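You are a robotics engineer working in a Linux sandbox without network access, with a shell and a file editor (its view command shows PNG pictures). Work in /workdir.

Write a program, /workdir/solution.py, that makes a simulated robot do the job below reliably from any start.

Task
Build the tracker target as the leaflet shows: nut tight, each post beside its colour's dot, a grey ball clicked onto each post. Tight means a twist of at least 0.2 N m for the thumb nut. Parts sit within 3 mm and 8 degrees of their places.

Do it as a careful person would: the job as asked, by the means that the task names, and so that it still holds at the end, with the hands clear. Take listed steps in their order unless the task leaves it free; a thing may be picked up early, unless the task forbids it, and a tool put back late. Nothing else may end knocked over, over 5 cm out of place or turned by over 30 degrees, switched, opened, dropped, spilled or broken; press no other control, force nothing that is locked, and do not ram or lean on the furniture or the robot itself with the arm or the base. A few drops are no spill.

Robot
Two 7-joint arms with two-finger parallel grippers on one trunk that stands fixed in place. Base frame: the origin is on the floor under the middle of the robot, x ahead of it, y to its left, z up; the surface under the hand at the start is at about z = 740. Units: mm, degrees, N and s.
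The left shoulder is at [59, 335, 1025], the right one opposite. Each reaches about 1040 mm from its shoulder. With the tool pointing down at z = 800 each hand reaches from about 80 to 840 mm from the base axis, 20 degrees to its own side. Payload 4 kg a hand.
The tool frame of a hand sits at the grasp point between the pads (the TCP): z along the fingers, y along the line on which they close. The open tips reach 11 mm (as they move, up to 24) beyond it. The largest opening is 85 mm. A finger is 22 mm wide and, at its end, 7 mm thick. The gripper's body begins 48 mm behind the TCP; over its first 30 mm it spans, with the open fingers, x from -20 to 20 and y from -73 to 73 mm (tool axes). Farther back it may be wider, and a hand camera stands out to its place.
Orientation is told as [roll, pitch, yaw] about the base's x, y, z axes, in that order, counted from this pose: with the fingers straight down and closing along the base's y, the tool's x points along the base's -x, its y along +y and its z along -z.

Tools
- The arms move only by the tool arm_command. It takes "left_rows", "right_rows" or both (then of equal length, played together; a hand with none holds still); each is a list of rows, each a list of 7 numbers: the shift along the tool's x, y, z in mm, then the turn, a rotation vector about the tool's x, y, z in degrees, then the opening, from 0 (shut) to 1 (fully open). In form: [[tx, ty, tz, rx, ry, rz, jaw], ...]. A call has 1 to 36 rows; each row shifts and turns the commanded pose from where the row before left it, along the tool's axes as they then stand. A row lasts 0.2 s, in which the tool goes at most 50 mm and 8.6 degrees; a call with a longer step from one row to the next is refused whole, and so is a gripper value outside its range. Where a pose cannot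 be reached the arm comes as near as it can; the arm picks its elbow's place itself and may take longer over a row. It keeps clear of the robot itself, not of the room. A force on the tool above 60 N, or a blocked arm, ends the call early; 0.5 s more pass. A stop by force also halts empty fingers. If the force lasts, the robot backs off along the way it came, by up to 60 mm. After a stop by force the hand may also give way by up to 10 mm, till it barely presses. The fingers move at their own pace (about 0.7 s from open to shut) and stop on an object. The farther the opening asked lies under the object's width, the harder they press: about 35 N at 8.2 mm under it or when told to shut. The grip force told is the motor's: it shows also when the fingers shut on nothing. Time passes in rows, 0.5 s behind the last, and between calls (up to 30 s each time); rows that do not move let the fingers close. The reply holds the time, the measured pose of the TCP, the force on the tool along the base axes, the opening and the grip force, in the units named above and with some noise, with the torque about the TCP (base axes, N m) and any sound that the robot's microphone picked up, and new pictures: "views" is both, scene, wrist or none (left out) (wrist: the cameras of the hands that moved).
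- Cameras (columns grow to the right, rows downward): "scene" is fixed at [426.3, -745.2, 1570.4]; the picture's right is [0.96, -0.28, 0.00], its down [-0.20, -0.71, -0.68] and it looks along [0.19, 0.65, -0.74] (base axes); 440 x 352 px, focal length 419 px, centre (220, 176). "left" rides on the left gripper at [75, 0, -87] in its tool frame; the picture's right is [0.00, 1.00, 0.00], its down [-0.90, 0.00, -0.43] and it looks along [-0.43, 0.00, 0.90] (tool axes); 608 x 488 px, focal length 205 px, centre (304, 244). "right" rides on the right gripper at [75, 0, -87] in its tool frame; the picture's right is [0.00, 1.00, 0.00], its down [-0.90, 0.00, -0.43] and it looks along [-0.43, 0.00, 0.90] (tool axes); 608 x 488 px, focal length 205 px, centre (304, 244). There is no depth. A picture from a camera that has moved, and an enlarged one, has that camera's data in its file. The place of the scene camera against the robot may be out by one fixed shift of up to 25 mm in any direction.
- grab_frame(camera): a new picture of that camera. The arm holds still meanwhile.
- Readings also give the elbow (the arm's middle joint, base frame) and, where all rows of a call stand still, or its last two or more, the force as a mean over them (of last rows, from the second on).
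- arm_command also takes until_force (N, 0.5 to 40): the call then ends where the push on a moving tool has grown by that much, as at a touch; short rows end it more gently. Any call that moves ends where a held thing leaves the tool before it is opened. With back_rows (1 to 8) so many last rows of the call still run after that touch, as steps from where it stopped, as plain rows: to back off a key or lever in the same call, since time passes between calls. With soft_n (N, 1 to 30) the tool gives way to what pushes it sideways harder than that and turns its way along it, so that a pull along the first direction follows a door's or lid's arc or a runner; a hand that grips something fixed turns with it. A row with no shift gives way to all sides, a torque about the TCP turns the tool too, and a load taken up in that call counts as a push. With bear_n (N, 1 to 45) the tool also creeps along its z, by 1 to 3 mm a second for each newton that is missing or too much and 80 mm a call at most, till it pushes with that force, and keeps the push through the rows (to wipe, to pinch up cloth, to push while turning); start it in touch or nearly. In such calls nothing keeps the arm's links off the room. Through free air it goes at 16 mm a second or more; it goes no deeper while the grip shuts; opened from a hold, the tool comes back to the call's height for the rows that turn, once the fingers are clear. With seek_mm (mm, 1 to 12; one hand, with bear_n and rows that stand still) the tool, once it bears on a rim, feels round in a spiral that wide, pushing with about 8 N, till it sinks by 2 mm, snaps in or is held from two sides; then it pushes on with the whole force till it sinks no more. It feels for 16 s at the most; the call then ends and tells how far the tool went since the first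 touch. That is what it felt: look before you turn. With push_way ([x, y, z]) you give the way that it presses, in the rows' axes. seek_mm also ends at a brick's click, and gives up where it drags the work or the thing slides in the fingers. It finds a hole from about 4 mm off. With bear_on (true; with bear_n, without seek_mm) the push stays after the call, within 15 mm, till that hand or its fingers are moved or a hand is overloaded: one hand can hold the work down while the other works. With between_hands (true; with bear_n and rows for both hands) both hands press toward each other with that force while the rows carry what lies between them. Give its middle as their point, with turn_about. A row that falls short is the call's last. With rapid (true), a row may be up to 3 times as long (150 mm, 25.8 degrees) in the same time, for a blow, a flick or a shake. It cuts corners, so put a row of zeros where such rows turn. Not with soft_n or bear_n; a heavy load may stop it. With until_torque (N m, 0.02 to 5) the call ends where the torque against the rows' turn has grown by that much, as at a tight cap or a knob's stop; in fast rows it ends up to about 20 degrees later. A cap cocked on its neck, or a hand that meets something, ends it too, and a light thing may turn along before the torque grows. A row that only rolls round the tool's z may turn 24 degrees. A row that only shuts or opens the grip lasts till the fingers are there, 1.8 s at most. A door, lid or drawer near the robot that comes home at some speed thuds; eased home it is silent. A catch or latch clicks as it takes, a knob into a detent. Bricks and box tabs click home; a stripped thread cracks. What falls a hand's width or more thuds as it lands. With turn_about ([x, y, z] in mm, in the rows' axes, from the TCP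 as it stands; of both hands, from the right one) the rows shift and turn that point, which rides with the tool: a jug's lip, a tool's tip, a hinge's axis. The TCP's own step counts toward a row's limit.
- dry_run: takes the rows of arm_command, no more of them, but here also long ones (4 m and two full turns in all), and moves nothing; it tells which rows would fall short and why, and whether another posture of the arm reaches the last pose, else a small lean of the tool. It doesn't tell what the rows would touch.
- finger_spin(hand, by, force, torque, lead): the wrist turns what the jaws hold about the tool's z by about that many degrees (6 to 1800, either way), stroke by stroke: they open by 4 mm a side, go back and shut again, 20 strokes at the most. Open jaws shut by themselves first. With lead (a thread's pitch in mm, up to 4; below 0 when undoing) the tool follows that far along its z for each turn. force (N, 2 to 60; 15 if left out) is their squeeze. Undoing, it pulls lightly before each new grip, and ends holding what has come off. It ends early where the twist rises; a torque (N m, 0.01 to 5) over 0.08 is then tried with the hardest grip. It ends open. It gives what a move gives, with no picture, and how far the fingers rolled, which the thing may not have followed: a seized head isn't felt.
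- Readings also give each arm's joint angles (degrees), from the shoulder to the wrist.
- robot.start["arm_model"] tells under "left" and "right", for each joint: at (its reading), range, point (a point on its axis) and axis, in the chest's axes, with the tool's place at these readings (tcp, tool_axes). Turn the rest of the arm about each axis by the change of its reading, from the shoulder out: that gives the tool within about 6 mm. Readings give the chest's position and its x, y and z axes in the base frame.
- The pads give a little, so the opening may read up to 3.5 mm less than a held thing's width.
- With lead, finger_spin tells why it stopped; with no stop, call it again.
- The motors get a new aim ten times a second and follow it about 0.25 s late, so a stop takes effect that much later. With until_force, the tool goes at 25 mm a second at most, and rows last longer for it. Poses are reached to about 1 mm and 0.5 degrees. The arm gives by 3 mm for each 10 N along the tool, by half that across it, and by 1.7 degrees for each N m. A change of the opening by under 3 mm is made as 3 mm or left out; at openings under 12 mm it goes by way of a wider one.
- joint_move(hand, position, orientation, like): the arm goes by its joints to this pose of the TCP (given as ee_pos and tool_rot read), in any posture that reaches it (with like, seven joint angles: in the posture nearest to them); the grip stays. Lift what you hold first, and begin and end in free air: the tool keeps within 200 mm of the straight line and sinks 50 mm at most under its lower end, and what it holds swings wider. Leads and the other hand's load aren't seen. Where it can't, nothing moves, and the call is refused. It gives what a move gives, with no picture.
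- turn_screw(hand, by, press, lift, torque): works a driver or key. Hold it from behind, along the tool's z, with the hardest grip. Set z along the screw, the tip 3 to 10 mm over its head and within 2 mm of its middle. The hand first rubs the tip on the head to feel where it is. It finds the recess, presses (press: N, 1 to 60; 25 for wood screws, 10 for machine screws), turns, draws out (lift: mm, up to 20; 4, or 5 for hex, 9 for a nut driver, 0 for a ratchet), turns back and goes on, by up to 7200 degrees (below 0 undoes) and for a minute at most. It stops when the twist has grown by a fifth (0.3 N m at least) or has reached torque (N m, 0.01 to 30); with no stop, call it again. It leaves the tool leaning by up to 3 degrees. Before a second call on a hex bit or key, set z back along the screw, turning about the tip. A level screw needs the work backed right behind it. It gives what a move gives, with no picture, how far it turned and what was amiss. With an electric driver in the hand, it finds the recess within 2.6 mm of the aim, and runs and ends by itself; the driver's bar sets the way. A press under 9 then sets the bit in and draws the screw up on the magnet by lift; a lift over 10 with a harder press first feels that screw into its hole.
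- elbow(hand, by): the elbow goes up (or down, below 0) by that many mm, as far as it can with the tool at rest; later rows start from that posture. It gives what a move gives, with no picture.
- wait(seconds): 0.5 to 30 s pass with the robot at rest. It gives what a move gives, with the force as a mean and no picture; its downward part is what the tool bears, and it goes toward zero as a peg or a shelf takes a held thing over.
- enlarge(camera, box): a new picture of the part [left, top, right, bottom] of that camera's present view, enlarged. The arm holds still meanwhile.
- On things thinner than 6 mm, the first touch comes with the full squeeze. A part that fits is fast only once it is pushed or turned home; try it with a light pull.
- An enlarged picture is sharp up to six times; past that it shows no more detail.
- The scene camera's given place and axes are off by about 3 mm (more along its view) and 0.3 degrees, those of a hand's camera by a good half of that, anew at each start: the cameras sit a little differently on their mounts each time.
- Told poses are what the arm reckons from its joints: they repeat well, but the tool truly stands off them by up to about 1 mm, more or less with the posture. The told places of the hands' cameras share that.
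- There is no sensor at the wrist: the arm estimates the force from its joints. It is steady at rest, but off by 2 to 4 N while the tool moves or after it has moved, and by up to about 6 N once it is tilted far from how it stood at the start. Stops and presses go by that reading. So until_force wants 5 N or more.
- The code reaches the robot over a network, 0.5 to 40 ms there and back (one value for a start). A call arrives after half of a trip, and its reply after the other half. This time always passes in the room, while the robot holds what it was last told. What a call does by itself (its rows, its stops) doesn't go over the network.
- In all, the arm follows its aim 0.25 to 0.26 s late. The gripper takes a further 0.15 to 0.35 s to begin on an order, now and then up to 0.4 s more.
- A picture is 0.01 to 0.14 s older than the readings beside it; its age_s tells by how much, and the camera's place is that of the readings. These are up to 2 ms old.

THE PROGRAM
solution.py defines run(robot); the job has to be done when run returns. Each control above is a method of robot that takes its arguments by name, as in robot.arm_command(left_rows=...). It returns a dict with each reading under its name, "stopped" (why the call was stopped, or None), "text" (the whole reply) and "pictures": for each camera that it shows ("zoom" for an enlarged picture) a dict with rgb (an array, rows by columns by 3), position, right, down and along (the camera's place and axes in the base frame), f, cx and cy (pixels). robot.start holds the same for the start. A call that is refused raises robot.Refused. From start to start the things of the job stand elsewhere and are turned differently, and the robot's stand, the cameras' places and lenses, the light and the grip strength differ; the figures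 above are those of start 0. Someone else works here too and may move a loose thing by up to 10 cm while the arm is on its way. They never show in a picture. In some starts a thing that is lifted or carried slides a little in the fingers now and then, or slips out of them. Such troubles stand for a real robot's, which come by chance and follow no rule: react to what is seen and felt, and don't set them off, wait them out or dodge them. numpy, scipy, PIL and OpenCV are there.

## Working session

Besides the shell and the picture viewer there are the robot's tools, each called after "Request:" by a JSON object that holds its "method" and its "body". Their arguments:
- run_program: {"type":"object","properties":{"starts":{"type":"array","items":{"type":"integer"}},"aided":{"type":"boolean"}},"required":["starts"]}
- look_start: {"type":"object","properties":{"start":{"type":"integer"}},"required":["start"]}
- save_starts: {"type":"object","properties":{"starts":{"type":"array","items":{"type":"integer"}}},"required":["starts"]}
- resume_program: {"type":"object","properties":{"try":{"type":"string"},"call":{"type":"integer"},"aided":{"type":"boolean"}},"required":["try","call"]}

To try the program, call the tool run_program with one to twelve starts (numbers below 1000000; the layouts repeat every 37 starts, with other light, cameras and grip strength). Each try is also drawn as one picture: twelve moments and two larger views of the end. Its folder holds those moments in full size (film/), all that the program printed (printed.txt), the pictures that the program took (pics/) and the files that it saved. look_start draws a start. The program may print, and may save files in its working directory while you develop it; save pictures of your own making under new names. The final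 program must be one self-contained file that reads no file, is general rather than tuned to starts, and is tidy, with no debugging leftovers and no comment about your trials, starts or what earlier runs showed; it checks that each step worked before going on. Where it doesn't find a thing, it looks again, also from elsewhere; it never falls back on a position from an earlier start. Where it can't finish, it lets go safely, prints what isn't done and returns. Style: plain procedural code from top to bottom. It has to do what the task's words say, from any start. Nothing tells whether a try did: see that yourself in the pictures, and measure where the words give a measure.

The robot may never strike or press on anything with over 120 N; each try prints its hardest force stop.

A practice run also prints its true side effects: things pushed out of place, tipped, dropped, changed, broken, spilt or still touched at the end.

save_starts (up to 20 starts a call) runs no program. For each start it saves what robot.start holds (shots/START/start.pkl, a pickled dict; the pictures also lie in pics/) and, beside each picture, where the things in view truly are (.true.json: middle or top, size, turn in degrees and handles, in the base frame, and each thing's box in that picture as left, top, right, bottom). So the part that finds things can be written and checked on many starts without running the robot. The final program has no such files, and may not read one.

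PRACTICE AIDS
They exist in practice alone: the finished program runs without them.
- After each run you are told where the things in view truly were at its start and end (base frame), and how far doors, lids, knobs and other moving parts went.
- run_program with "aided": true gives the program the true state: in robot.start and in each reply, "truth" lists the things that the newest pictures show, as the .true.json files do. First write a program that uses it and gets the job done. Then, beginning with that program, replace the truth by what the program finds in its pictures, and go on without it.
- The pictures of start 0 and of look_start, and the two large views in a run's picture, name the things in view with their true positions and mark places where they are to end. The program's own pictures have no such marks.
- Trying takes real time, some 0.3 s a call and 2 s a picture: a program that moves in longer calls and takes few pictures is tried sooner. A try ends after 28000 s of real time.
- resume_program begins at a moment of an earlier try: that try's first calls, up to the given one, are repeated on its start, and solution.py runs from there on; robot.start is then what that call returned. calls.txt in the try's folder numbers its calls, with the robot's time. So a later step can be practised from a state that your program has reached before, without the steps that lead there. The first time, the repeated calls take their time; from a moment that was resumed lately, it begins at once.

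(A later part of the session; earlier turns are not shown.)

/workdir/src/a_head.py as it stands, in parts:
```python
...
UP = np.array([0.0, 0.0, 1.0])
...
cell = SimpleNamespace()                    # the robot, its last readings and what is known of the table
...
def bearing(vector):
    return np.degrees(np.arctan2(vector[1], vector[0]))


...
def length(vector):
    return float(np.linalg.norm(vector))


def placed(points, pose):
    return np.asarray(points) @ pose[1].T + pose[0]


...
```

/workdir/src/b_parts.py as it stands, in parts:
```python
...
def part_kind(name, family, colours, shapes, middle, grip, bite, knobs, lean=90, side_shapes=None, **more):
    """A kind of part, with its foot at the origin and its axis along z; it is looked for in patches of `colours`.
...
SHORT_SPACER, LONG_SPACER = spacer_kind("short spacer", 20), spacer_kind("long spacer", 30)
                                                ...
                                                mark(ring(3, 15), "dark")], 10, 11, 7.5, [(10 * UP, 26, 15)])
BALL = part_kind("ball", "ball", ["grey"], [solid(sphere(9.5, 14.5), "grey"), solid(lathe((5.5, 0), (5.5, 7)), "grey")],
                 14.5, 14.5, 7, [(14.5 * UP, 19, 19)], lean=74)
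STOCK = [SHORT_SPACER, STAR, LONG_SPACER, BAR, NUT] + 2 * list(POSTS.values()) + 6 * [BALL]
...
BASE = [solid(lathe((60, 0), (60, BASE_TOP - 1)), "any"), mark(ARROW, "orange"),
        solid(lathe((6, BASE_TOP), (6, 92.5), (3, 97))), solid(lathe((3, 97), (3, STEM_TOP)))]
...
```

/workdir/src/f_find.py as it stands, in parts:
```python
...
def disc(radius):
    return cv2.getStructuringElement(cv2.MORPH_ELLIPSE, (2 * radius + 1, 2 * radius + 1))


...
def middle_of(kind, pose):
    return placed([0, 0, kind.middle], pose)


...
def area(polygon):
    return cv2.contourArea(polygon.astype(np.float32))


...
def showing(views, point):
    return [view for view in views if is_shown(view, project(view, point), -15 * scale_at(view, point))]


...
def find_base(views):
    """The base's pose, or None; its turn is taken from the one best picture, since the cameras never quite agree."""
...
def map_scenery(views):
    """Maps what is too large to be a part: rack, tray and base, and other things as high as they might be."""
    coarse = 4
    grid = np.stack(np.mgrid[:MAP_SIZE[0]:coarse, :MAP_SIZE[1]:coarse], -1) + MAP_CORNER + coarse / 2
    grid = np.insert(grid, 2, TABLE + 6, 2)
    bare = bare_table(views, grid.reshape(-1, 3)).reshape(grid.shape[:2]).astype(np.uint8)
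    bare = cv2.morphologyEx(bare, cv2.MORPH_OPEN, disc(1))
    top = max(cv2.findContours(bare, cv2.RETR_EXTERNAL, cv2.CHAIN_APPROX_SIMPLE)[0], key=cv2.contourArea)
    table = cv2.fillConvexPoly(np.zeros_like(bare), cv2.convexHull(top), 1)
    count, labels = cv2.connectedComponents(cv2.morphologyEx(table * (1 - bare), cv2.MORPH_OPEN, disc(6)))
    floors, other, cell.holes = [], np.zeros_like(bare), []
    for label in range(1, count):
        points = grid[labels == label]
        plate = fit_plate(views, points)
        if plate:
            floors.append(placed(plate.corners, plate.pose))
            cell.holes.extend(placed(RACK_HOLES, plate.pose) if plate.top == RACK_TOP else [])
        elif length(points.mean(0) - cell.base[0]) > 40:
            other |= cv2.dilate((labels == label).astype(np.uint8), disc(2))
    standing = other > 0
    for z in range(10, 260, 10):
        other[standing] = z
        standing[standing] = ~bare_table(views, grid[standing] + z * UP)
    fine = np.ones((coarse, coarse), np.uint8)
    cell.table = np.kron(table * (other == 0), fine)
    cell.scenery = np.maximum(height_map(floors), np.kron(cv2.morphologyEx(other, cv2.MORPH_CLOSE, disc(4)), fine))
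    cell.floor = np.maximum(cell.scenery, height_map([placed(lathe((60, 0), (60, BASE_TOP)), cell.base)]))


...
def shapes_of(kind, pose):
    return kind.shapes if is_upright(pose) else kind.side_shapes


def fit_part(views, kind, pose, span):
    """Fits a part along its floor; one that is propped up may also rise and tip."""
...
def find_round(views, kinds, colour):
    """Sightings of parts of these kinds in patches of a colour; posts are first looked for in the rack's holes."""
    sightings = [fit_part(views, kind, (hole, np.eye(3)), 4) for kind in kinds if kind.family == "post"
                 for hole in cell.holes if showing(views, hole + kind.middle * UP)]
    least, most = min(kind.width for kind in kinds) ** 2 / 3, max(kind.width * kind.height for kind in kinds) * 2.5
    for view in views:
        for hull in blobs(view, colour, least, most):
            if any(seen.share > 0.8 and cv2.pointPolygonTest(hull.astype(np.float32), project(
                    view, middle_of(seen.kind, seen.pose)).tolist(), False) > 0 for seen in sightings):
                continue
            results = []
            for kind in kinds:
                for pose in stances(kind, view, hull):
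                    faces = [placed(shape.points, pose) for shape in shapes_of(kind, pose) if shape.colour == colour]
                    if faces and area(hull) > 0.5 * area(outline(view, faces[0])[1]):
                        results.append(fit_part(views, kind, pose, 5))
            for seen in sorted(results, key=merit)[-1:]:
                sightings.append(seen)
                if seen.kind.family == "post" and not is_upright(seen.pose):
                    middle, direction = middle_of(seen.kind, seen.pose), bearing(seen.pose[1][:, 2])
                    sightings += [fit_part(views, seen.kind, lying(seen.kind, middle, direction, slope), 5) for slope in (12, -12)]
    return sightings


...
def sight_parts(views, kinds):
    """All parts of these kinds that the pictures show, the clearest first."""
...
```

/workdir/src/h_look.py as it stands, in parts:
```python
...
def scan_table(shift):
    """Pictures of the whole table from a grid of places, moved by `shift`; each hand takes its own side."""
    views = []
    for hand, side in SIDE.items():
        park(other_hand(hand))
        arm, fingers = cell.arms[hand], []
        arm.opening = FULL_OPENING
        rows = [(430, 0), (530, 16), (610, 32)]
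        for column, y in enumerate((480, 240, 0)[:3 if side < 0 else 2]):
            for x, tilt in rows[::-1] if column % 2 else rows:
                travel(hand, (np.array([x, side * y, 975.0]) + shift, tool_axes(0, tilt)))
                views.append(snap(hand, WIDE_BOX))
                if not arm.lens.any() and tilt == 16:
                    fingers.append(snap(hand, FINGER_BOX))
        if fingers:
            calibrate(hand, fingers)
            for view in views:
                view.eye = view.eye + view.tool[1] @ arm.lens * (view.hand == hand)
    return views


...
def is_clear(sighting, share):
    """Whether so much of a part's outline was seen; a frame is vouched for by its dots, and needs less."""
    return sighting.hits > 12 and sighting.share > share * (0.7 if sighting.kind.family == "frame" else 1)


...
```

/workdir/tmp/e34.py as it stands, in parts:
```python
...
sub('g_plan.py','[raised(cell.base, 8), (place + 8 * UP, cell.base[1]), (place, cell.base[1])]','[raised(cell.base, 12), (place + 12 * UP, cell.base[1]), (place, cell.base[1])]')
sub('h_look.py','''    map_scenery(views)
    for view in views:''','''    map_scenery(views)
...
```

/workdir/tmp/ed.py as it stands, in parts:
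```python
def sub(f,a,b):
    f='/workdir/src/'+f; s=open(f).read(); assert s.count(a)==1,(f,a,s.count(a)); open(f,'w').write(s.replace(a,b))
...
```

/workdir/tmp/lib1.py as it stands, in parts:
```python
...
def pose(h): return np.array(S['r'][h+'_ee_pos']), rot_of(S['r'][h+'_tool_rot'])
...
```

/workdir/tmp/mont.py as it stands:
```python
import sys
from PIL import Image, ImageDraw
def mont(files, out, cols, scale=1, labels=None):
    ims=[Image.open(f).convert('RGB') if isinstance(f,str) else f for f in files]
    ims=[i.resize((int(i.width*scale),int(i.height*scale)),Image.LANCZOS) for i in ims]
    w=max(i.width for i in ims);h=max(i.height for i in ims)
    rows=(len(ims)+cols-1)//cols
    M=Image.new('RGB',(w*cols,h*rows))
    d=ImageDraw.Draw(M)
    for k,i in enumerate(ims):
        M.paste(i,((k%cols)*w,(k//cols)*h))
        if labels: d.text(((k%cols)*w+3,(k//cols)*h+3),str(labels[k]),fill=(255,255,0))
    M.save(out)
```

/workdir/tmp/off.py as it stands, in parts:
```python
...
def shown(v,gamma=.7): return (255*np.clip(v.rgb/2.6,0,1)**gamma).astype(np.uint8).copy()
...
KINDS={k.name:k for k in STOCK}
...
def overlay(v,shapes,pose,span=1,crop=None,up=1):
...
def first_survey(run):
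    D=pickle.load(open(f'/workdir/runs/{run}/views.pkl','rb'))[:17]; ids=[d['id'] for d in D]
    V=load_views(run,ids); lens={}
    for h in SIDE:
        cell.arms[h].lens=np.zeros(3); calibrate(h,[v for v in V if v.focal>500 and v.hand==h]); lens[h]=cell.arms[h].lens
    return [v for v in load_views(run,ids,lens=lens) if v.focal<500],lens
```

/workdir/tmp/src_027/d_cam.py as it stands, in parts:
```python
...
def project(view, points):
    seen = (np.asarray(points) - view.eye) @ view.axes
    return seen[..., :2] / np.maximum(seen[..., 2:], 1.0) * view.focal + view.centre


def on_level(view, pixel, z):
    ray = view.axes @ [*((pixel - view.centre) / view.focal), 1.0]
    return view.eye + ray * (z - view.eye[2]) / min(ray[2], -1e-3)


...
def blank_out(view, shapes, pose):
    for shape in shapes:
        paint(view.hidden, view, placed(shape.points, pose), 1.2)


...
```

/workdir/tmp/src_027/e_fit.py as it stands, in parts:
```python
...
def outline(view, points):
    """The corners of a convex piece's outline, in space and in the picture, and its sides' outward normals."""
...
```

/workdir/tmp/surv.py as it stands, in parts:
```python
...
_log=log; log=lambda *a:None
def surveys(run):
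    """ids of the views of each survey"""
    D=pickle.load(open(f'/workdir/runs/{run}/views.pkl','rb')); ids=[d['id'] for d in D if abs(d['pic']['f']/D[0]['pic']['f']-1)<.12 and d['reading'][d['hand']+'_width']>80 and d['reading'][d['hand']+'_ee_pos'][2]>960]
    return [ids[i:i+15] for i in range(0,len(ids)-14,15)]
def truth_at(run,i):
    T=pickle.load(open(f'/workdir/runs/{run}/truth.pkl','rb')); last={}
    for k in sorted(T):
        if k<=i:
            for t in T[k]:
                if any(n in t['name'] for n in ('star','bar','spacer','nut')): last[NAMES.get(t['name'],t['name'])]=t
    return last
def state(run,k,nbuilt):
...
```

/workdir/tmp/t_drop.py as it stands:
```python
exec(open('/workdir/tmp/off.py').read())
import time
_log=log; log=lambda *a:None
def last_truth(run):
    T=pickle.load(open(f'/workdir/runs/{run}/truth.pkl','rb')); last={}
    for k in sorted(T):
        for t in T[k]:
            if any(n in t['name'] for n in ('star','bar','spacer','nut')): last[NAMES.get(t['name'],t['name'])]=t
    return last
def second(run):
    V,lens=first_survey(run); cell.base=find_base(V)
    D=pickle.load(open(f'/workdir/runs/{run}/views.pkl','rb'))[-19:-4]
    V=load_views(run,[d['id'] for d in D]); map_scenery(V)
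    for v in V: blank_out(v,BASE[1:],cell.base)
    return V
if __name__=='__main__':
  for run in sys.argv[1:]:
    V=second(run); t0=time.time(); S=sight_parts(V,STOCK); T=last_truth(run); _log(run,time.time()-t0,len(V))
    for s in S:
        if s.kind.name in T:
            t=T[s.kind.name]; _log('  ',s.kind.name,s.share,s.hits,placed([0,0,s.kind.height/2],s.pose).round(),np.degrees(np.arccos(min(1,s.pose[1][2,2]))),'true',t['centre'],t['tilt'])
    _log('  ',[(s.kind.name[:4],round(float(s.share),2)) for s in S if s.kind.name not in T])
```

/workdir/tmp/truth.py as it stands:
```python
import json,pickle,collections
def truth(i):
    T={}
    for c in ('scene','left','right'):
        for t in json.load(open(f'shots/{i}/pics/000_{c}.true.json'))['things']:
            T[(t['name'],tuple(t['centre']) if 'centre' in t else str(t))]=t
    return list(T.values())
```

View /workdir/tmp/a.png

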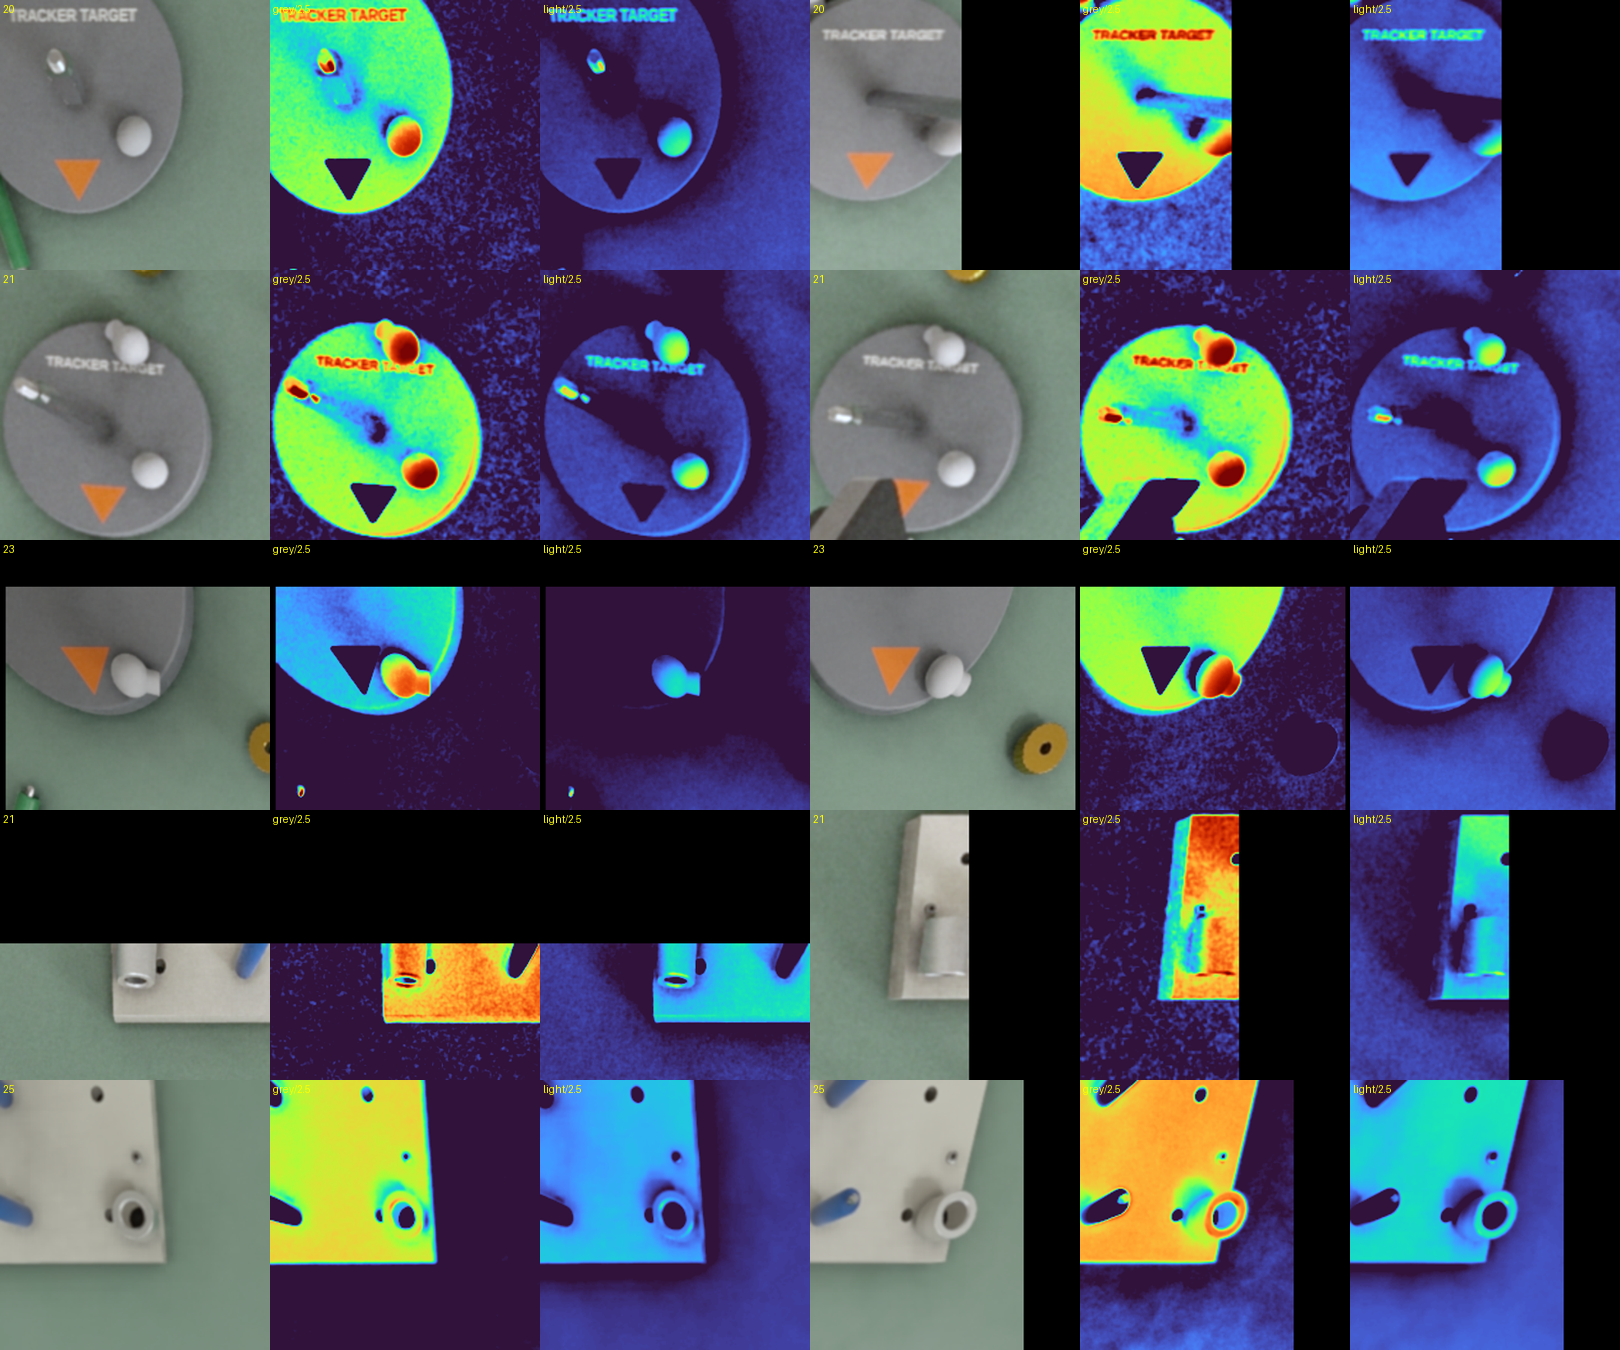

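```bash
cd /workdir; cp -r src tmp/src_031; cat > tmp/e1.py <<'E'
import sys; sys.path.insert(0,'tmp')
from ed import *
sub('src/b_parts.py','BALL = part_kind("ball", "ball", ["grey"],','BALL = part_kind("ball", "ball", ["grey", "light"],')
sub('src/f_find.py','''                    faces = [placed(shape.points, pose) for shape in shapes_of(kind, pose) if shape.colour == colour]
                    if faces and area(hull) > 0.5 * area(outline(view, faces[0])[1]):
''','''                    face = max(shapes_of(kind, pose), key=lambda shape: shape.colour == colour)
                    if area(hull) > 0.5 * area(outline(view, placed(face.points, pose))[1]):
''')
E
python tmp/e1.py; python tmp/t_drop.py 031_start20 031_start21 031_start23 031_start25 | grep -v "thumb\|star \|bar "; for r in 029_start12 029_start14 029_start15 029_start17 029_start18 029_start19; do echo $r; grep -h "GAVEUP" runs/$r/log.txt | cut -c1-200; done; cat tmp/t_g.py tmp/slip.py
```

```text
031_start20 5.89 15
   short spacer 0.84 105.49 [524.0, 98.0, 764.0] 0.0 true [525.0, 97.0, 764.0] 0
   long spacer 0.85 101.63 [512.0, -64.0, 751.0] 90.0 true [513.0, -65.0, 750.0] 90
   short spacer 0.39 60.27 [618.0, -168.0, 767.0] 90.0 true [525.0, 97.0, 764.0] 0
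   short spacer 0.31 37.78 [556.0, -179.0, 766.0] 0.0 true [525.0, 97.0, 764.0] 0
   [('blue', 0.79), ('ball', 0.93), ('ball', 0.92), ('blue', 0.76), ('gree', 0.75), ('ball', 0.89), ('gree', 0.94), ('red ', 0.84), ('red ', 0.81), ('ball', 0.8), ('ball', 0.7), ('ball', 0.42), ('ball', 0.45)]
031_start21 5.51 15
   short spacer 0.89 166.17 [617.0, 185.0, 764.0] 0.0 true [619.0, 185.0, 764.0] 0
   short spacer 0.33 43.17 [705.0, -74.0, 766.0] 0.0 true [619.0, 185.0, 764.0] 0
   short spacer 0.32 33.03 [645.0, -77.0, 766.0] 0.0 true [619.0, 185.0, 764.0] 0
   [('blue', 0.9), ('blue', 0.86), ('gree', 0.85), ('ball', 0.96), ('ball', 0.95), ('ball', 0.94), ('red ', 0.92), ('red ', 0.89), ('gree', 0.93), ('ball', 0.87)]
031_start23 8.69 15
   long spacer 0.89 81.17 [612.0, -555.0, 751.0] 90.0 true [614.0, -555.0, 750.0] 90
   long spacer 0.73 7.99 [235.0, 88.0, 751.0] 90.0 true [614.0, -555.0, 750.0] 90
   long spacer 0.7 6.99 [234.0, -84.0, 751.0] 90.0 true [614.0, -555.0, 750.0] 90
   long spacer 0.7 6.99 [236.0, 252.0, 751.0] 90.0 true [614.0, -555.0, 750.0] 90
   long spacer 0.55 10.48 [235.0, -270.0, 751.0] 90.0 true [614.0, -555.0, 750.0] 90
   long spacer 0.33 5.24 [1039.0, -414.0, 755.0] 0.0 true [614.0, -555.0, 750.0] 90
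   long spacer 0.31 5.85 [238.0, -481.0, 751.0] 90.0 true [614.0, -555.0, 750.0] 90
   [('blue', 0.9), ('blue', 0.87), ('ball', 0.95), ('ball', 0.93), ('ball', 0.93), ('ball', 0.87), ('gree', 0.71), ('gree', 0.91), ('ball', 0.85), ('red ', 0.8), ('red ', 0.8), ('ball', 0.61), ('ball', 0.49), ('ball', 0.31)]
031_start25 6.86 15
   long spacer 0.92 89.34 [542.0, 421.0, 751.0] 90.0 true [543.0, 421.0, 750.0] 90
   [('blue', 0.84), ('blue', 0.8), ('gree', 0.79), ('ball', 0.91), ('ball', 0.95), ('ball', 0.94), ('ball', 0.93), ('red ', 0.84), ('ball', 0.84), ('ball', 0.83), ('gree', 0.97), ('red ', 0.75), ('ball', 0.34)]
029_start12
GAVEUP thumb nut tight 522
029_start14
029_start15
GAVEUP bar on the stem 318
029_start17
GAVEUP ball on the red post on the bar 1098
GAVEUP ball on the green post on the bar 1173
029_start18
GAVEUP long spacer on the stem 345
029_start19
GAVEUP short spacer on the stem 438
exec(open('/workdir/tmp/off.py').read())
ims=[];lab=[]
for run in sys.argv[1:]:
    G=[int(l.split()[-1]) for l in open(f'/workdir/runs/{run}/log.txt') if l.startswith('GAVEUP')]
    D=[d['id'] for d in pickle.load(open(f'/workdir/runs/{run}/views.pkl','rb'))]
    for g in G[:1]:
        i=min(d for d in D if d>g); v=load_views(run,[i])[0]; ims.append(Image.fromarray(shown(v,.6)).crop((90,0,520,345))); lab.append(f'{run[-2:]}:{i}')
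mont(ims,'/workdir/tmp/a.png',3,1,lab)

SALT = 0
SLIP = [None]; DROPPED = set(); RNG = []
_hover, _play, _choose = hover_near, play, choose_move
def hover_near(hand, step, seat):
    if not RNG: RNG.append(np.random.default_rng(int(abs(cell.robot.start['left_ee_pos'][0]) * 10) + SALT))
    if id(step) not in DROPPED:
        DROPPED.add(id(step))
        if RNG[0].random() < (0.35 if step.kind.family in ('post', 'ball') else 0.8): SLIP[0] = RNG[0].uniform(0, 340)
    _hover(hand, step, seat)
def play(hand, poses, *a, **k):
    if SLIP[0] is None or len(poses) < 3: return _play(hand, poses, *a, **k)
    arm = cell.arms[hand]; d, SLIP[0] = SLIP[0], None
    cum = np.cumsum([length(q[0] - p[0]) for p, q in zip([arm.aim] + poses, poses)])
    n = int(np.searchsorted(cum, d if d < cum[-1] else d % cum[-1]))
    if n: _play(hand, poses[:n], rest=0)
    log('SLIP', arm.load.kind.name, load_pose(hand)[0], 'base', cell.base[0], round(d), round(cum[-1]))
    arm.opening = arm.load.kind.width + 8
    _play(hand, poses[n:n + 3], rest=3)
    _play(hand, [raised(arm.aim, 30)], rest=1)
    set_opening(hand, 0)
    return dict(stopped=None)
class GiveUp(Exception): pass
FAILS = [0]
def choose_move(step):
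    try: m = _choose(step)
    except Trouble as t:
        FAILS[0] += 1
        if FAILS[0] >= 3: FAILS[0] = 0; log('TROUBLE', t); raise GiveUp(str(t))
        raise
    FAILS[0] = 0
    return m
def run(robot):
    cell.robot, cell.reading = robot, robot.start
    cell.arms = {hand: measure_arm(hand) for hand in SIDE}
    cell.parts = [SimpleNamespace(kind=kind, pose=None, built=False) for kind in STOCK]
    cell.base, cell.floor, cell.surveys, cell.stale = None, None, 0, True
    steps = list_steps()
    for hand in SIDE: swing_to(hand, rest_pose(hand))
    import io, contextlib
    for i, step in enumerate(steps):
        if step.onto and not step.onto.part: continue
        try:
            with contextlib.redirect_stdout(io.StringIO()): ok = do_step(step)
        except GiveUp as g: ok = False
        if not ok:
            log('GAVEUP', step.name, NCALL[0]); print('gave up', step.name)
            h = 'left' if step.kind.family == 'post' else 'right'
            park(other_hand(h)); cell.arms[h].opening = 85; travel(h, (cell.base[0] + [-110, SIDE[h] * 100, 200], tool_axes(0, 5))); snap(h, (64, 30, 544, 415))
            if i < 5: break
    for hand in SIDE: park(hand)Traceback (most recent call last):
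  File "/workdir/tmp/e1.py", line 3, in <module>
    sub('src/b_parts.py','BALL = part_kind("ball", "ball", ["grey"],','BALL = part_kind("ball", "ball", ["grey", "light"],')
    ~~~^^^^^^^^^^^^^^^^^^^^^^^^^^^^^^^^^^^^^^^^^^^^^^^^^^^^^^^^^^^^^^^^^^^^^^^^^^^^^^^^^^^^^^^^^^^^^^^^^^^^^^^^^^^^^^^^^^^^^
  File "/workdir/tmp/ed.py", line 2, in sub
    f='/workdir/src/'+f; s=open(f).read(); assert s.count(a)==1,(f,a,s.count(a)); open(f,'w').write(s.replace(a,b))
                           ~~~~^^^
FileNotFoundError: [Errno 2] No such file or directory: '/workdir/src/src/b_parts.py'
```

```bash
cd /workdir; sed -i "s#'src/#'#" tmp/e1.py; python tmp/e1.py; cat > tmp/t_d2.py <<'E'
exec(open('/workdir/tmp/t_drop.py').read().split("if __name__")[0])
for run in sys.argv[1:]:
    V=second(run); t0=time.time(); S=[s for s in sight_parts(V,STOCK) if is_clear(s,.3)]
    _log(run,round(time.time()-t0),[(s.kind.name[:5],round(float(s.share),2),middle_of(s.kind,s.pose).round().astype(int).tolist()) for s in S if s.kind.family in('spacer','ball') and (length((s.pose[0]-cell.base[0])[:2])<80 or s.kind is not BALL)],'balls',sum(s.kind is BALL and is_clear(s,.52) for s in S))
E
python tmp/t_d2.py 031_start20 031_start21 031_start23 031_start25
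cat > tmp/t_d3.py <<'E'
exec(open('/workdir/tmp/surv.py').read())
for run,k,n in [('029_start19',1,0),('029_start19',2,0),('029_start19',3,0)]:
    V,steps=state(run,k,n); S=[s for s in sight_parts(V,[SHORT_SPACER,LONG_SPACER,BALL]) if is_clear(s,.3)]
    T=truth_at(run,V[-1].id)
    _log(run,k,[(s.kind.name[:5],round(float(s.share),2),middle_of(s.kind,s.pose).round().astype(int).tolist(),round(bearing(s.pose[1][:,2]))) for s in S if s.kind is not BALL or s.share<.7],T['short spacer']['centre'],T['short spacer']['tilt'])
E
python tmp/t_d3.py
```

```text
031_start20 10 [('ball', 0.85, [555, -177, 770]), ('short', 0.84, [524, 98, 764]), ('long ', 0.86, [512, -64, 751]), ('ball', 0.8, [638, -103, 754]), ('short', 0.39, [618, -168, 767]), ('ball', 0.37, [606, -131, 766])] balls 6
031_start21 8 [('ball', 0.93, [645, -77, 770]), ('short', 0.89, [617, 185, 764]), ('ball', 0.92, [713, -68, 766]), ('ball', 0.49, [710, -40, 766]), ('ball', 0.47, [710, -30, 766])] balls 7
031_start23 11 [('ball', 0.96, [577, -121, 766]), ('long ', 0.89, [612, -555, 751]), ('ball', 0.42, [664, -79, 766]), ('ball', 0.42, [665, -92, 766])] balls 6
031_start25 9 [('long ', 0.92, [542, 421, 751]), ('ball', 0.45, [615, 26, 770]), ('ball', 0.36, [616, 9, 766])] balls 6
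029_start19 1 [('long ', 0.94, [772, 63, 755], 0), ('short', 0.78, [640, -27, 767], -119), ('ball', 0.39, [535, 200, 754], 0), ('long ', 0.42, [716, -43, 767], -89), ('ball', 0.41, [715, -26, 766], 167)] [640.0, -28.0, 766.0] 90
029_start19 2 [('long ', 0.95, [772, 63, 755], 0), ('short', 0.87, [641, -28, 767], -113), ('ball', 0.47, [569, 320, 754], 0), ('ball', 0.45, [535, 205, 754], 0), ('long ', 0.49, [716, -47, 767], -92), ('ball', 0.42, [616, 253, 750], -80), ('ball', 0.36, [698, 264, 768], 0), ('ball', 0.35, [616, 274, 750], 83)] [640.0, -28.0, 766.0] 90
029_start19 3 [('long ', 0.89, [772, 63, 755], 0), ('short', 0.83, [640, -28, 767], -111), ('long ', 0.49, [716, -41, 767], -88), ('ball', 0.39, [615, 323, 754], 0), ('ball', 0.38, [536, 202, 754], 0), ('ball', 0.33, [569, 316, 754], 0), ('ball', 0.33, [699, 250, 768], 0), ('ball', 0.3, [619, 255, 754], 0)] [640.0, -28.0, 766.0] 90
```

```bash
cd /workdir; cat tmp/t_survey2.py; ls runs | grep -c .; python tmp/t_survey2.py $(ls runs | grep -E "^(024|025|029|031)") 2>&1 | cut -c1-220
```

```text
exec(open('/workdir/tmp/off.py').read())
_log=log; log=lambda *a:None
for run in sys.argv[1:]:
    k=int(run.split('start')[1]); V,lens=first_survey(run)
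    cell.base=find_base(V); map_scenery(V)
    for v in V: blank_out(v,BASE[1:],cell.base)
    S=[s for s in sight_parts(V,STOCK) if is_clear(s,.52)]
    T=truth(k%37); out=[]; used=set()
    for s in S:
        c=placed([0,0,s.kind.height/2],s.pose)
        d,i=min((length(c-t['centre']),i) for i,t in enumerate(T) if NAMES.get(t['name'],t['name'])==s.kind.name)
        if d<15: used.add(i)
        if (d>4.5 and s.kind.family!='frame' and not (s.kind is BALL and s.share>.6)) or s.share<.66: out.append(f"{s.kind.name[:7]}:{s.share:.2f}/{d:.0f}"+('' if is_upright(s.pose) else 'L')+(f'@{c[:2].round()}' if d>15 else ''))
    hd=[min(length(s.pose[0]-h) for h in cell.holes) for s in S if s.kind.family=='post' and abs(s.pose[0][2]-744)<.1]
    _log(run,len(S),'holes',np.array(hd),'ball min',min(s.share for s in S if s.kind is BALL),' '.join(out),'MISSED',[(T[i]['name'],T[i]['centre']) for i in range(len(T)) if i not in used])
75
024_start1 17 holes [1.52, 1.66, 2.23, 1.51] ball min 0.9  MISSED []
024_start10 17 holes [1.95, 1.21, 1.87, 1.29] ball min 0.87  MISSED []
024_start11 17 holes [1.63, 1.72, 1.21, 1.68] ball min 0.9  MISSED []
024_start16 17 holes [1.97, 1.58, 2.58, 1.35] ball min 0.79  MISSED []
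024_start2 17 holes [1.89, 1.8, 2.19, 1.85] ball min 0.9  MISSED []
024_start3 17 holes [1.39, 1.3, 1.33, 1.55] ball min 0.8  MISSED []
024_start4 18 holes [1.75, 1.63, 1.51, 1.8] ball min 0.81 short s:0.55/231L@[619.  22.] MISSED []
024_start5 17 holes [1.57, 1.52, 1.53, 1.93] ball min 0.86  MISSED []
024_start6 17 holes [1.36, 1.52, 1.58, 1.98] ball min 0.7  MISSED []
024_start7 17 holes [1.81, 1.14, 1.86, 1.08] ball min 0.92  MISSED []
024_start8 18 holes [1.98, 1.36, 0.95, 2.36] ball min 0.91 long sp:0.67/648L@[ 239. -273.] MISSED []
024_start9 17 holes [1.64, 2.01, 2.03, 1.77] ball min 0.91  MISSED []
025_start38 17 holes [1.05, 1.17, 1.61, 1.0] ball min 0.93  MISSED []
025_start40 17 holes [0.87, 0.67, 0.67, 1.74] ball min 0.83  MISSED []
025_start41 17 holes [1.9, 1.57, 0.7, 1.36] ball min 0.77  MISSED []
025_start43 17 holes [1.22, 0.55, 0.89, 0.87] ball min 0.74  MISSED []
025_start48 17 holes [1.91, 1.79, 1.89, 1.79] ball min 0.9  MISSED []
025_start53 17 holes [1.65, 1.84, 1.09, 3.21] ball min 0.79  MISSED []
029_start12 18 holes [1.25, 1.6, 1.49, 1.23] ball min 0.87 long sp:0.81/581L@[239. 512.] MISSED []
029_start14 17 holes [1.28, 1.52, 0.86, 1.22] ball min 0.84  MISSED []
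029_start15 17 holes [1.66, 1.63, 2.56, 1.4] ball min 0.85  MISSED []
029_start17 17 holes [1.89, 1.92, 1.7, 2.38] ball min 0.84  MISSED []
029_start18 17 holes [1.85, 1.87, 2.07, 1.54] ball min 0.87  MISSED []
029_start19 17 holes [1.2, 1.27, 1.2, 2.15] ball min 0.88  MISSED []
031_start20 17 holes [1.01, 1.24, 1.16, 1.06] ball min 0.79  MISSED []
031_start21 17 holes [1.52, 1.75, 1.49, 1.92] ball min 0.91 short s:0.92/172@[623.  48.] MISSED [('long spacer', [623.0, 54.0, 755.0])]
031_start23 17 holes [2.06, 1.81, 1.76, 1.24] ball min 0.9 green p:0.62/1 MISSED []
031_start25 17 holes [1.75, 1.27, 1.75, 1.48] ball min 0.78  MISSED []
```

```bash
cd /workdir; grep -h "^survey\|FAILED\|TROUBLE" runs/031_start21/log.txt | cut -c1-260; cat > tmp/t1.py <<'E'
exec(open('/workdir/tmp/off.py').read())
_log=log; log=lambda *a:None
V,lens=first_survey('031_start21'); cell.base=find_base(V); map_scenery(V)
for v in V: blank_out(v,BASE[1:],cell.base)
ims=[];lab=[]
for kind,p in ((LONG_SPACER,[623,54,740.]),(SHORT_SPACER,[623,48,740.])):
    s=fit_part(V,kind,(np.array(p),np.eye(3)),4); _log(kind.name,s.share,s.hits,s.pose[0])
    for v in showing(V,s.pose[0]):
        ims.append(overlay(v,kind.shapes,s.pose,1,crop=200,up=3)); lab.append(v.id)
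mont(ims,'/workdir/tmp/a.png',len(ims)//2,1,lab)
for c in ('light','grey'):
    _log(c,[(s.kind.name[:5],round(float(s.share),2),s.pose[0].round()) for s in find_round(V,[SHORT_SPACER,LONG_SPACER,BALL],c) if length(s.pose[0]-[623,54,740])<40])
E
python tmp/t1.py
```

```text
survey [('short spacer', [516.0, -89.0, 740.0], np.True_), ('star', [810.0, 170.0, 740.0], np.True_), ('long spacer', [622.0, 54.0, 740.0], np.True_), ('bar', [645.0, -146.0, 740.0], np.True_), ('thumb nut', [769.0, -73.0, 740.0], np.True_), ('red post', [497.
FAILED short spacer Trouble('the right arm fell short of its pose')
FAILED ball Trouble('the right arm fell short of its pose')
FAILED green post Trouble('the left arm fell short of its pose')
FAILED bar Trouble('joint_move was refused (it found no way there; nothing moved)')
survey [('short spacer', [617.0, 185.0, 754.0], np.True_), ('star', [810.0, 170.0, 740.0], np.True_), ('long spacer', None, None), ('bar', [472.0, -150.0, 740.0], np.True_), ('thumb nut', [770.0, -72.0, 740.0], np.True_), ('red post', [495.0, 251.0, 740.0], np
long spacer 0.9 64.94 [622.43, 54.26, 740.0]
short spacer 0.91 64.04 [622.91, 48.3, 740.0]
light [('short', 0.91, array([623.,  48., 740.]))]
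grey [('short', 0.92, array([623.,  48., 740.]))]
```

View /workdir/tmp/a.png

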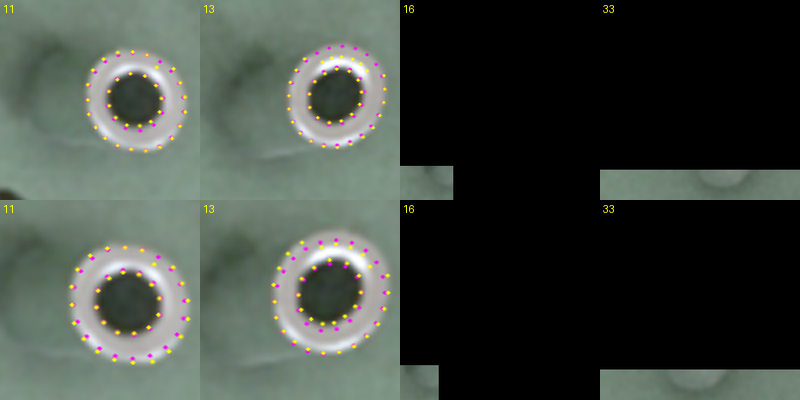

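```bash
cd /workdir; cat > tmp/t1.py <<'E'
exec(open('/workdir/tmp/off.py').read())
_log=log; log=lambda *a:None
V,lens=first_survey('031_start21'); cell.base=find_base(V); map_scenery(V)
for v in V: blank_out(v,BASE[1:],cell.base)
ims=[];lab=[]
for v in V:
    im=shown(v,.6); im[v.hidden>0]=im[v.hidden>0]//2+np.array([90,0,0],np.uint8); u=project(v,[622,54,770]); cv2.circle(im,tuple(int(x) for x in u),25,(255,0,255),2)
    ims.append(Image.fromarray(im)); lab.append(f'{v.id} {v.eye.round()}')
mont(ims,'/workdir/tmp/a.png',5,.5,lab)
E
python tmp/t1.py
```

```text
(no output)
```

View /workdir/tmp/a.png

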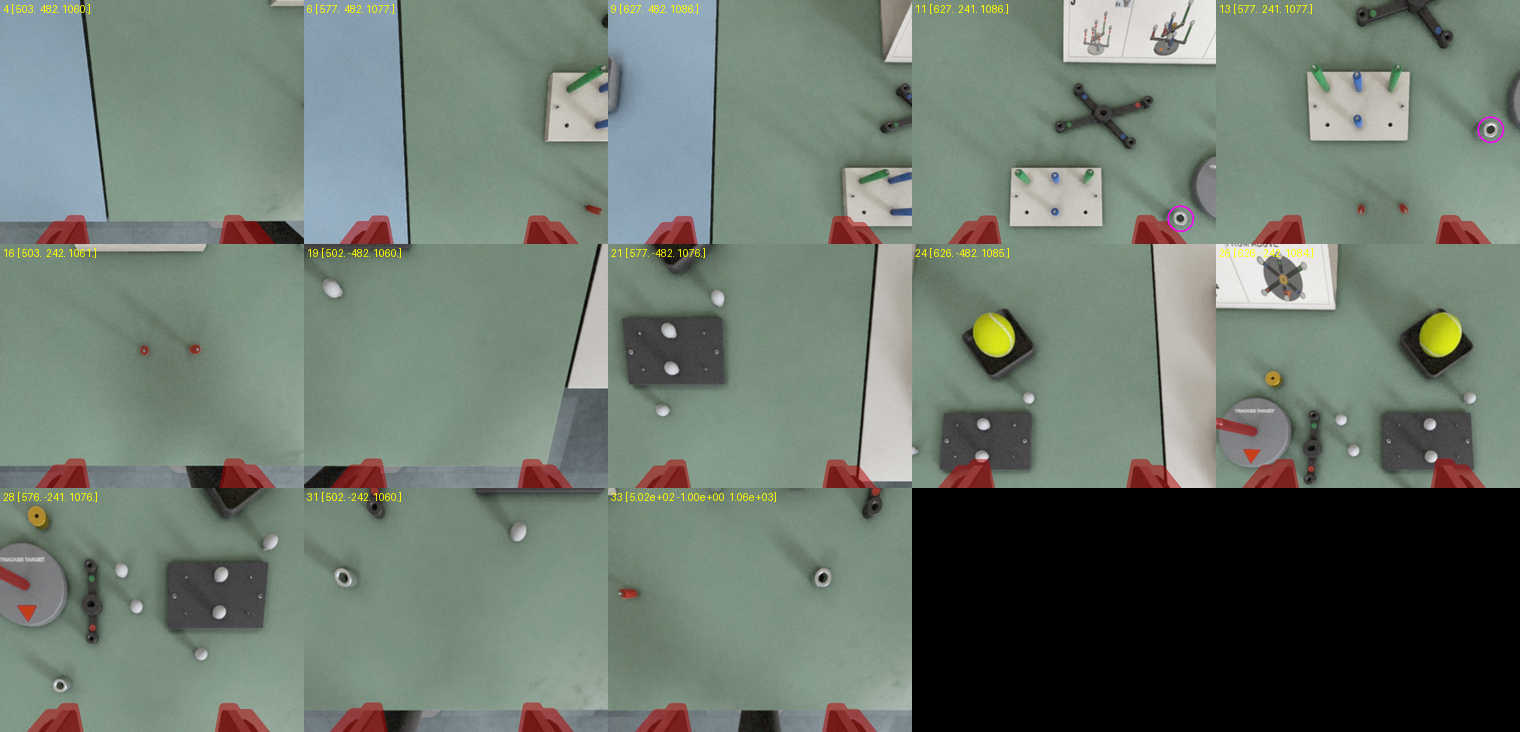

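```bash
cd /workdir; sed -i "s/'rb'))\[:17\]; ids/'rb'))[:20]; ids/" tmp/off.py; cat > tmp/t1.py <<'E'
exec(open('/workdir/tmp/off.py').read())
_log=log; log=lambda *a:None
for run in sys.argv[1:]:
    k=int(run.split('start')[1]); V,lens=first_survey(run); cell.base=find_base(V); map_scenery(V)
    for v in V: blank_out(v,BASE[1:],cell.base)
    out=[]
    for t in truth(k%37):
        if 'spacer' in t['name']:
            kind=KINDS[t['name']]; other=LONG_SPACER if kind is SHORT_SPACER else SHORT_SPACER; p=np.array([*t['centre'][:2],740.])
            a=fit_part(V,kind,(p,np.eye(3)),4); top=a.pose[0]+kind.height*UP
            b=max((fit_part(V,other,(on_level(v,project(v,top),740+other.height)-other.height*UP,np.eye(3)),5) for v in showing(V,top)),key=lambda s:s.share)
            out.append(f'{kind.name[:5]} {a.share:.2f} vs {b.share:.2f} n{len(showing(V,top))} @{p[:2].round()}')
    _log(run,len(V),out)
E
python tmp/t1.py $(ls runs | grep -E "^(024|025|029|031)")
```

```text
024_start1 15 ['short 0.97 vs 0.46 n4 @[523. 311.]', 'long  0.93 vs 0.57 n2 @[ 815. -307.]']
024_start10 15 ['short 0.94 vs 0.61 n3 @[551.  28.]', 'long  0.94 vs 0.52 n5 @[480. -16.]']
024_start11 15 ['short 0.96 vs 0.51 n4 @[513. 444.]', 'long  0.98 vs 0.55 n4 @[ 456. -441.]']
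024_start16 15 ['short 0.98 vs 0.52 n4 @[720. 395.]', 'long  0.94 vs 0.48 n5 @[575. -71.]']
024_start2 15 ['short 0.96 vs 0.56 n3 @[454. 171.]', 'long  0.94 vs 0.55 n4 @[ 702. -211.]']
024_start3 15 ['short 0.90 vs 0.54 n3 @[343. -30.]', 'long  0.96 vs 0.54 n4 @[ 712. -205.]']
024_start4 15 ['short 0.94 vs 0.54 n3 @[435. 161.]', 'long  0.95 vs 0.59 n3 @[445.  48.]']
024_start5 15 ['short 0.91 vs 0.49 n4 @[638. 121.]', 'long  0.96 vs 0.57 n4 @[ 739. -316.]']
024_start6 15 ['short 0.93 vs 0.56 n5 @[524. 213.]', 'long  0.94 vs 0.54 n4 @[790. 133.]']
024_start7 15 ['short 0.94 vs 0.51 n4 @[771. 415.]', 'long  0.96 vs 0.57 n4 @[ 736. -438.]']
024_start8 15 ['short 0.90 vs 0.56 n5 @[478.  24.]', 'long  0.89 vs 0.60 n4 @[783.  78.]']
024_start9 15 ['short 0.97 vs 0.52 n4 @[671. 151.]', 'long  0.97 vs 0.55 n4 @[ 699. -131.]']
025_start38 15 ['short 0.91 vs 0.44 n4 @[523. 311.]', 'long  0.94 vs 0.60 n2 @[ 815. -307.]']
025_start40 15 ['short 0.95 vs 0.54 n3 @[343. -30.]', 'long  0.95 vs 0.55 n4 @[ 712. -205.]']
025_start41 15 ['short 0.92 vs 0.52 n3 @[435. 161.]', 'long  0.90 vs 0.57 n3 @[445.  48.]']
025_start43 15 ['short 0.90 vs 0.55 n4 @[524. 213.]', 'long  0.89 vs 0.58 n4 @[790. 133.]']
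025_start48 15 ['short 0.97 vs 0.57 n4 @[513. 444.]', 'long  0.97 vs 0.55 n4 @[ 456. -441.]']
025_start53 15 ['short 0.96 vs 0.49 n4 @[720. 395.]', 'long  0.97 vs 0.49 n5 @[575. -71.]']
029_start12 15 ['short 0.89 vs 0.46 n5 @[451.  33.]', 'long  0.85 vs 0.53 n4 @[518.   3.]']
029_start14 15 ['short 0.96 vs 0.52 n3 @[475. -94.]', 'long  0.97 vs 0.56 n4 @[ 728. -341.]']
029_start15 15 ['short 0.95 vs 0.56 n4 @[497. 239.]', 'long  0.98 vs 0.53 n4 @[ 723. -148.]']
029_start17 15 ['short 0.95 vs 0.55 n4 @[713. 332.]', 'long  0.95 vs 0.91 n2 @[ 470. -545.]']
029_start18 15 ['short 0.97 vs 0.44 n4 @[557. 125.]', 'long  0.93 vs 0.49 n3 @[825. -31.]']
029_start19 15 ['short 0.94 vs 0.53 n5 @[607.  74.]', 'long  0.94 vs 0.50 n4 @[773.  63.]']
031_start20 15 ['short 0.97 vs 0.55 n4 @[ 729. -129.]', 'long  0.97 vs 0.64 n3 @[ 456. -413.]']
031_start21 15 ['short 0.96 vs 0.44 n4 @[518. -88.]', 'long  0.89 vs 0.64 n4 @[623.  54.]']
031_start23 15 ['short 0.90 vs 0.50 n5 @[572.  63.]', 'long  0.96 vs 0.94 n2 @[ 643. -556.]']
031_start25 15 ['short 0.97 vs 0.48 n4 @[473. -50.]', 'long  0.97 vs 0.59 n5 @[ 579. -445.]']
```

```bash
cd /workdir; cat > tmp/e1.py <<'E'
import sys; sys.path.insert(0,'tmp')
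from ed import *
sub('h_look.py','enumerate((480, 240, 0)[:3 if side < 0 else 2])','enumerate((540, 340, 115))')
sub('f_find.py','cell.table = np.kron(table * (other == 0), fine)','cell.table = np.kron(cv2.erode(table, disc(4)) * (other == 0), fine)')
sub('h_look.py','''    """Whether so much of a part's outline was seen; a frame is vouched for by its dots, and needs less."""
    return sighting.hits > 12 and sighting.share > share * (0.7 if sighting.kind.family == "frame" else 1)
''','''    """Whether so much of a part's outline was seen.

    A frame is vouched for by its dots and needs less; on the base, whose lettering has edges too, a part needs more.
    """
    on_base = length((sighting.pose[0] - cell.base[0])[:2]) < 70
    return sighting.hits > 12 and sighting.share > share * (0.7 if sighting.kind.family == "frame" else 1 + 0.2 * on_base)
''')
E
python tmp/e1.py; python - <<'E'
import re
s=open('/workdir/tmp/off.py').read()
s=s.replace("'rb'))[:20]; ids","'rb'))[:20 if int(run[:3])<32 else 24]; ids")
open('/workdir/tmp/off.py','w').write(s)
s=open('/workdir/tmp/surv.py').read()
s=s.replace("    return [ids[i:i+15] for i in range(0,len(ids)-14,15)]","    n=15 if int(run[:3])<32 else 18\n    return [ids[i:i+n] for i in range(0,len(ids)-n+1,n)]")
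open('/workdir/tmp/surv.py','w').write(s)
E
python tmp/t_survey2.py $(ls runs | grep -E "^(024|025|029|031)") 2>&1 | cut -c1-200 | grep -v " 17 holes.*min [0-9.]*  MISSED \[\]"; tmp/mk.sh; cat tmp/lg.sh
```

```text
1595 solution.py
#!/bin/bash
# compact log: notes and stops only
awk '/^ +[0-9]+ /{ if ($0 ~ /STOP|reach|sound|Sound|click|thud|heard|\[.[a-z]/) print; next} {print}' /workdir/runs/$1/log.txt | sed -e 's/\[-\?[0-9]*, -\?[0-9]*, -\?[0-9]*, -\?[0-9]*, -\?[0-9]*, -\?[0-9]*, -\?[0-9]*\]//' -e 's/np.float64//g' -e 's/stopped in row \([0-9]*\) ([a-z]* hand): the force on the tool changed by as much as was asked; the commanded pose now lies on the row.s line, as far along as the tool got/touch/' -e "s/{'until_force': \([0-9]*\)}/u\1/" -e 's/, / /g' -e 's/\.0\b//g' | grep -v '^survey' | cut -c1-${2:-200}
```

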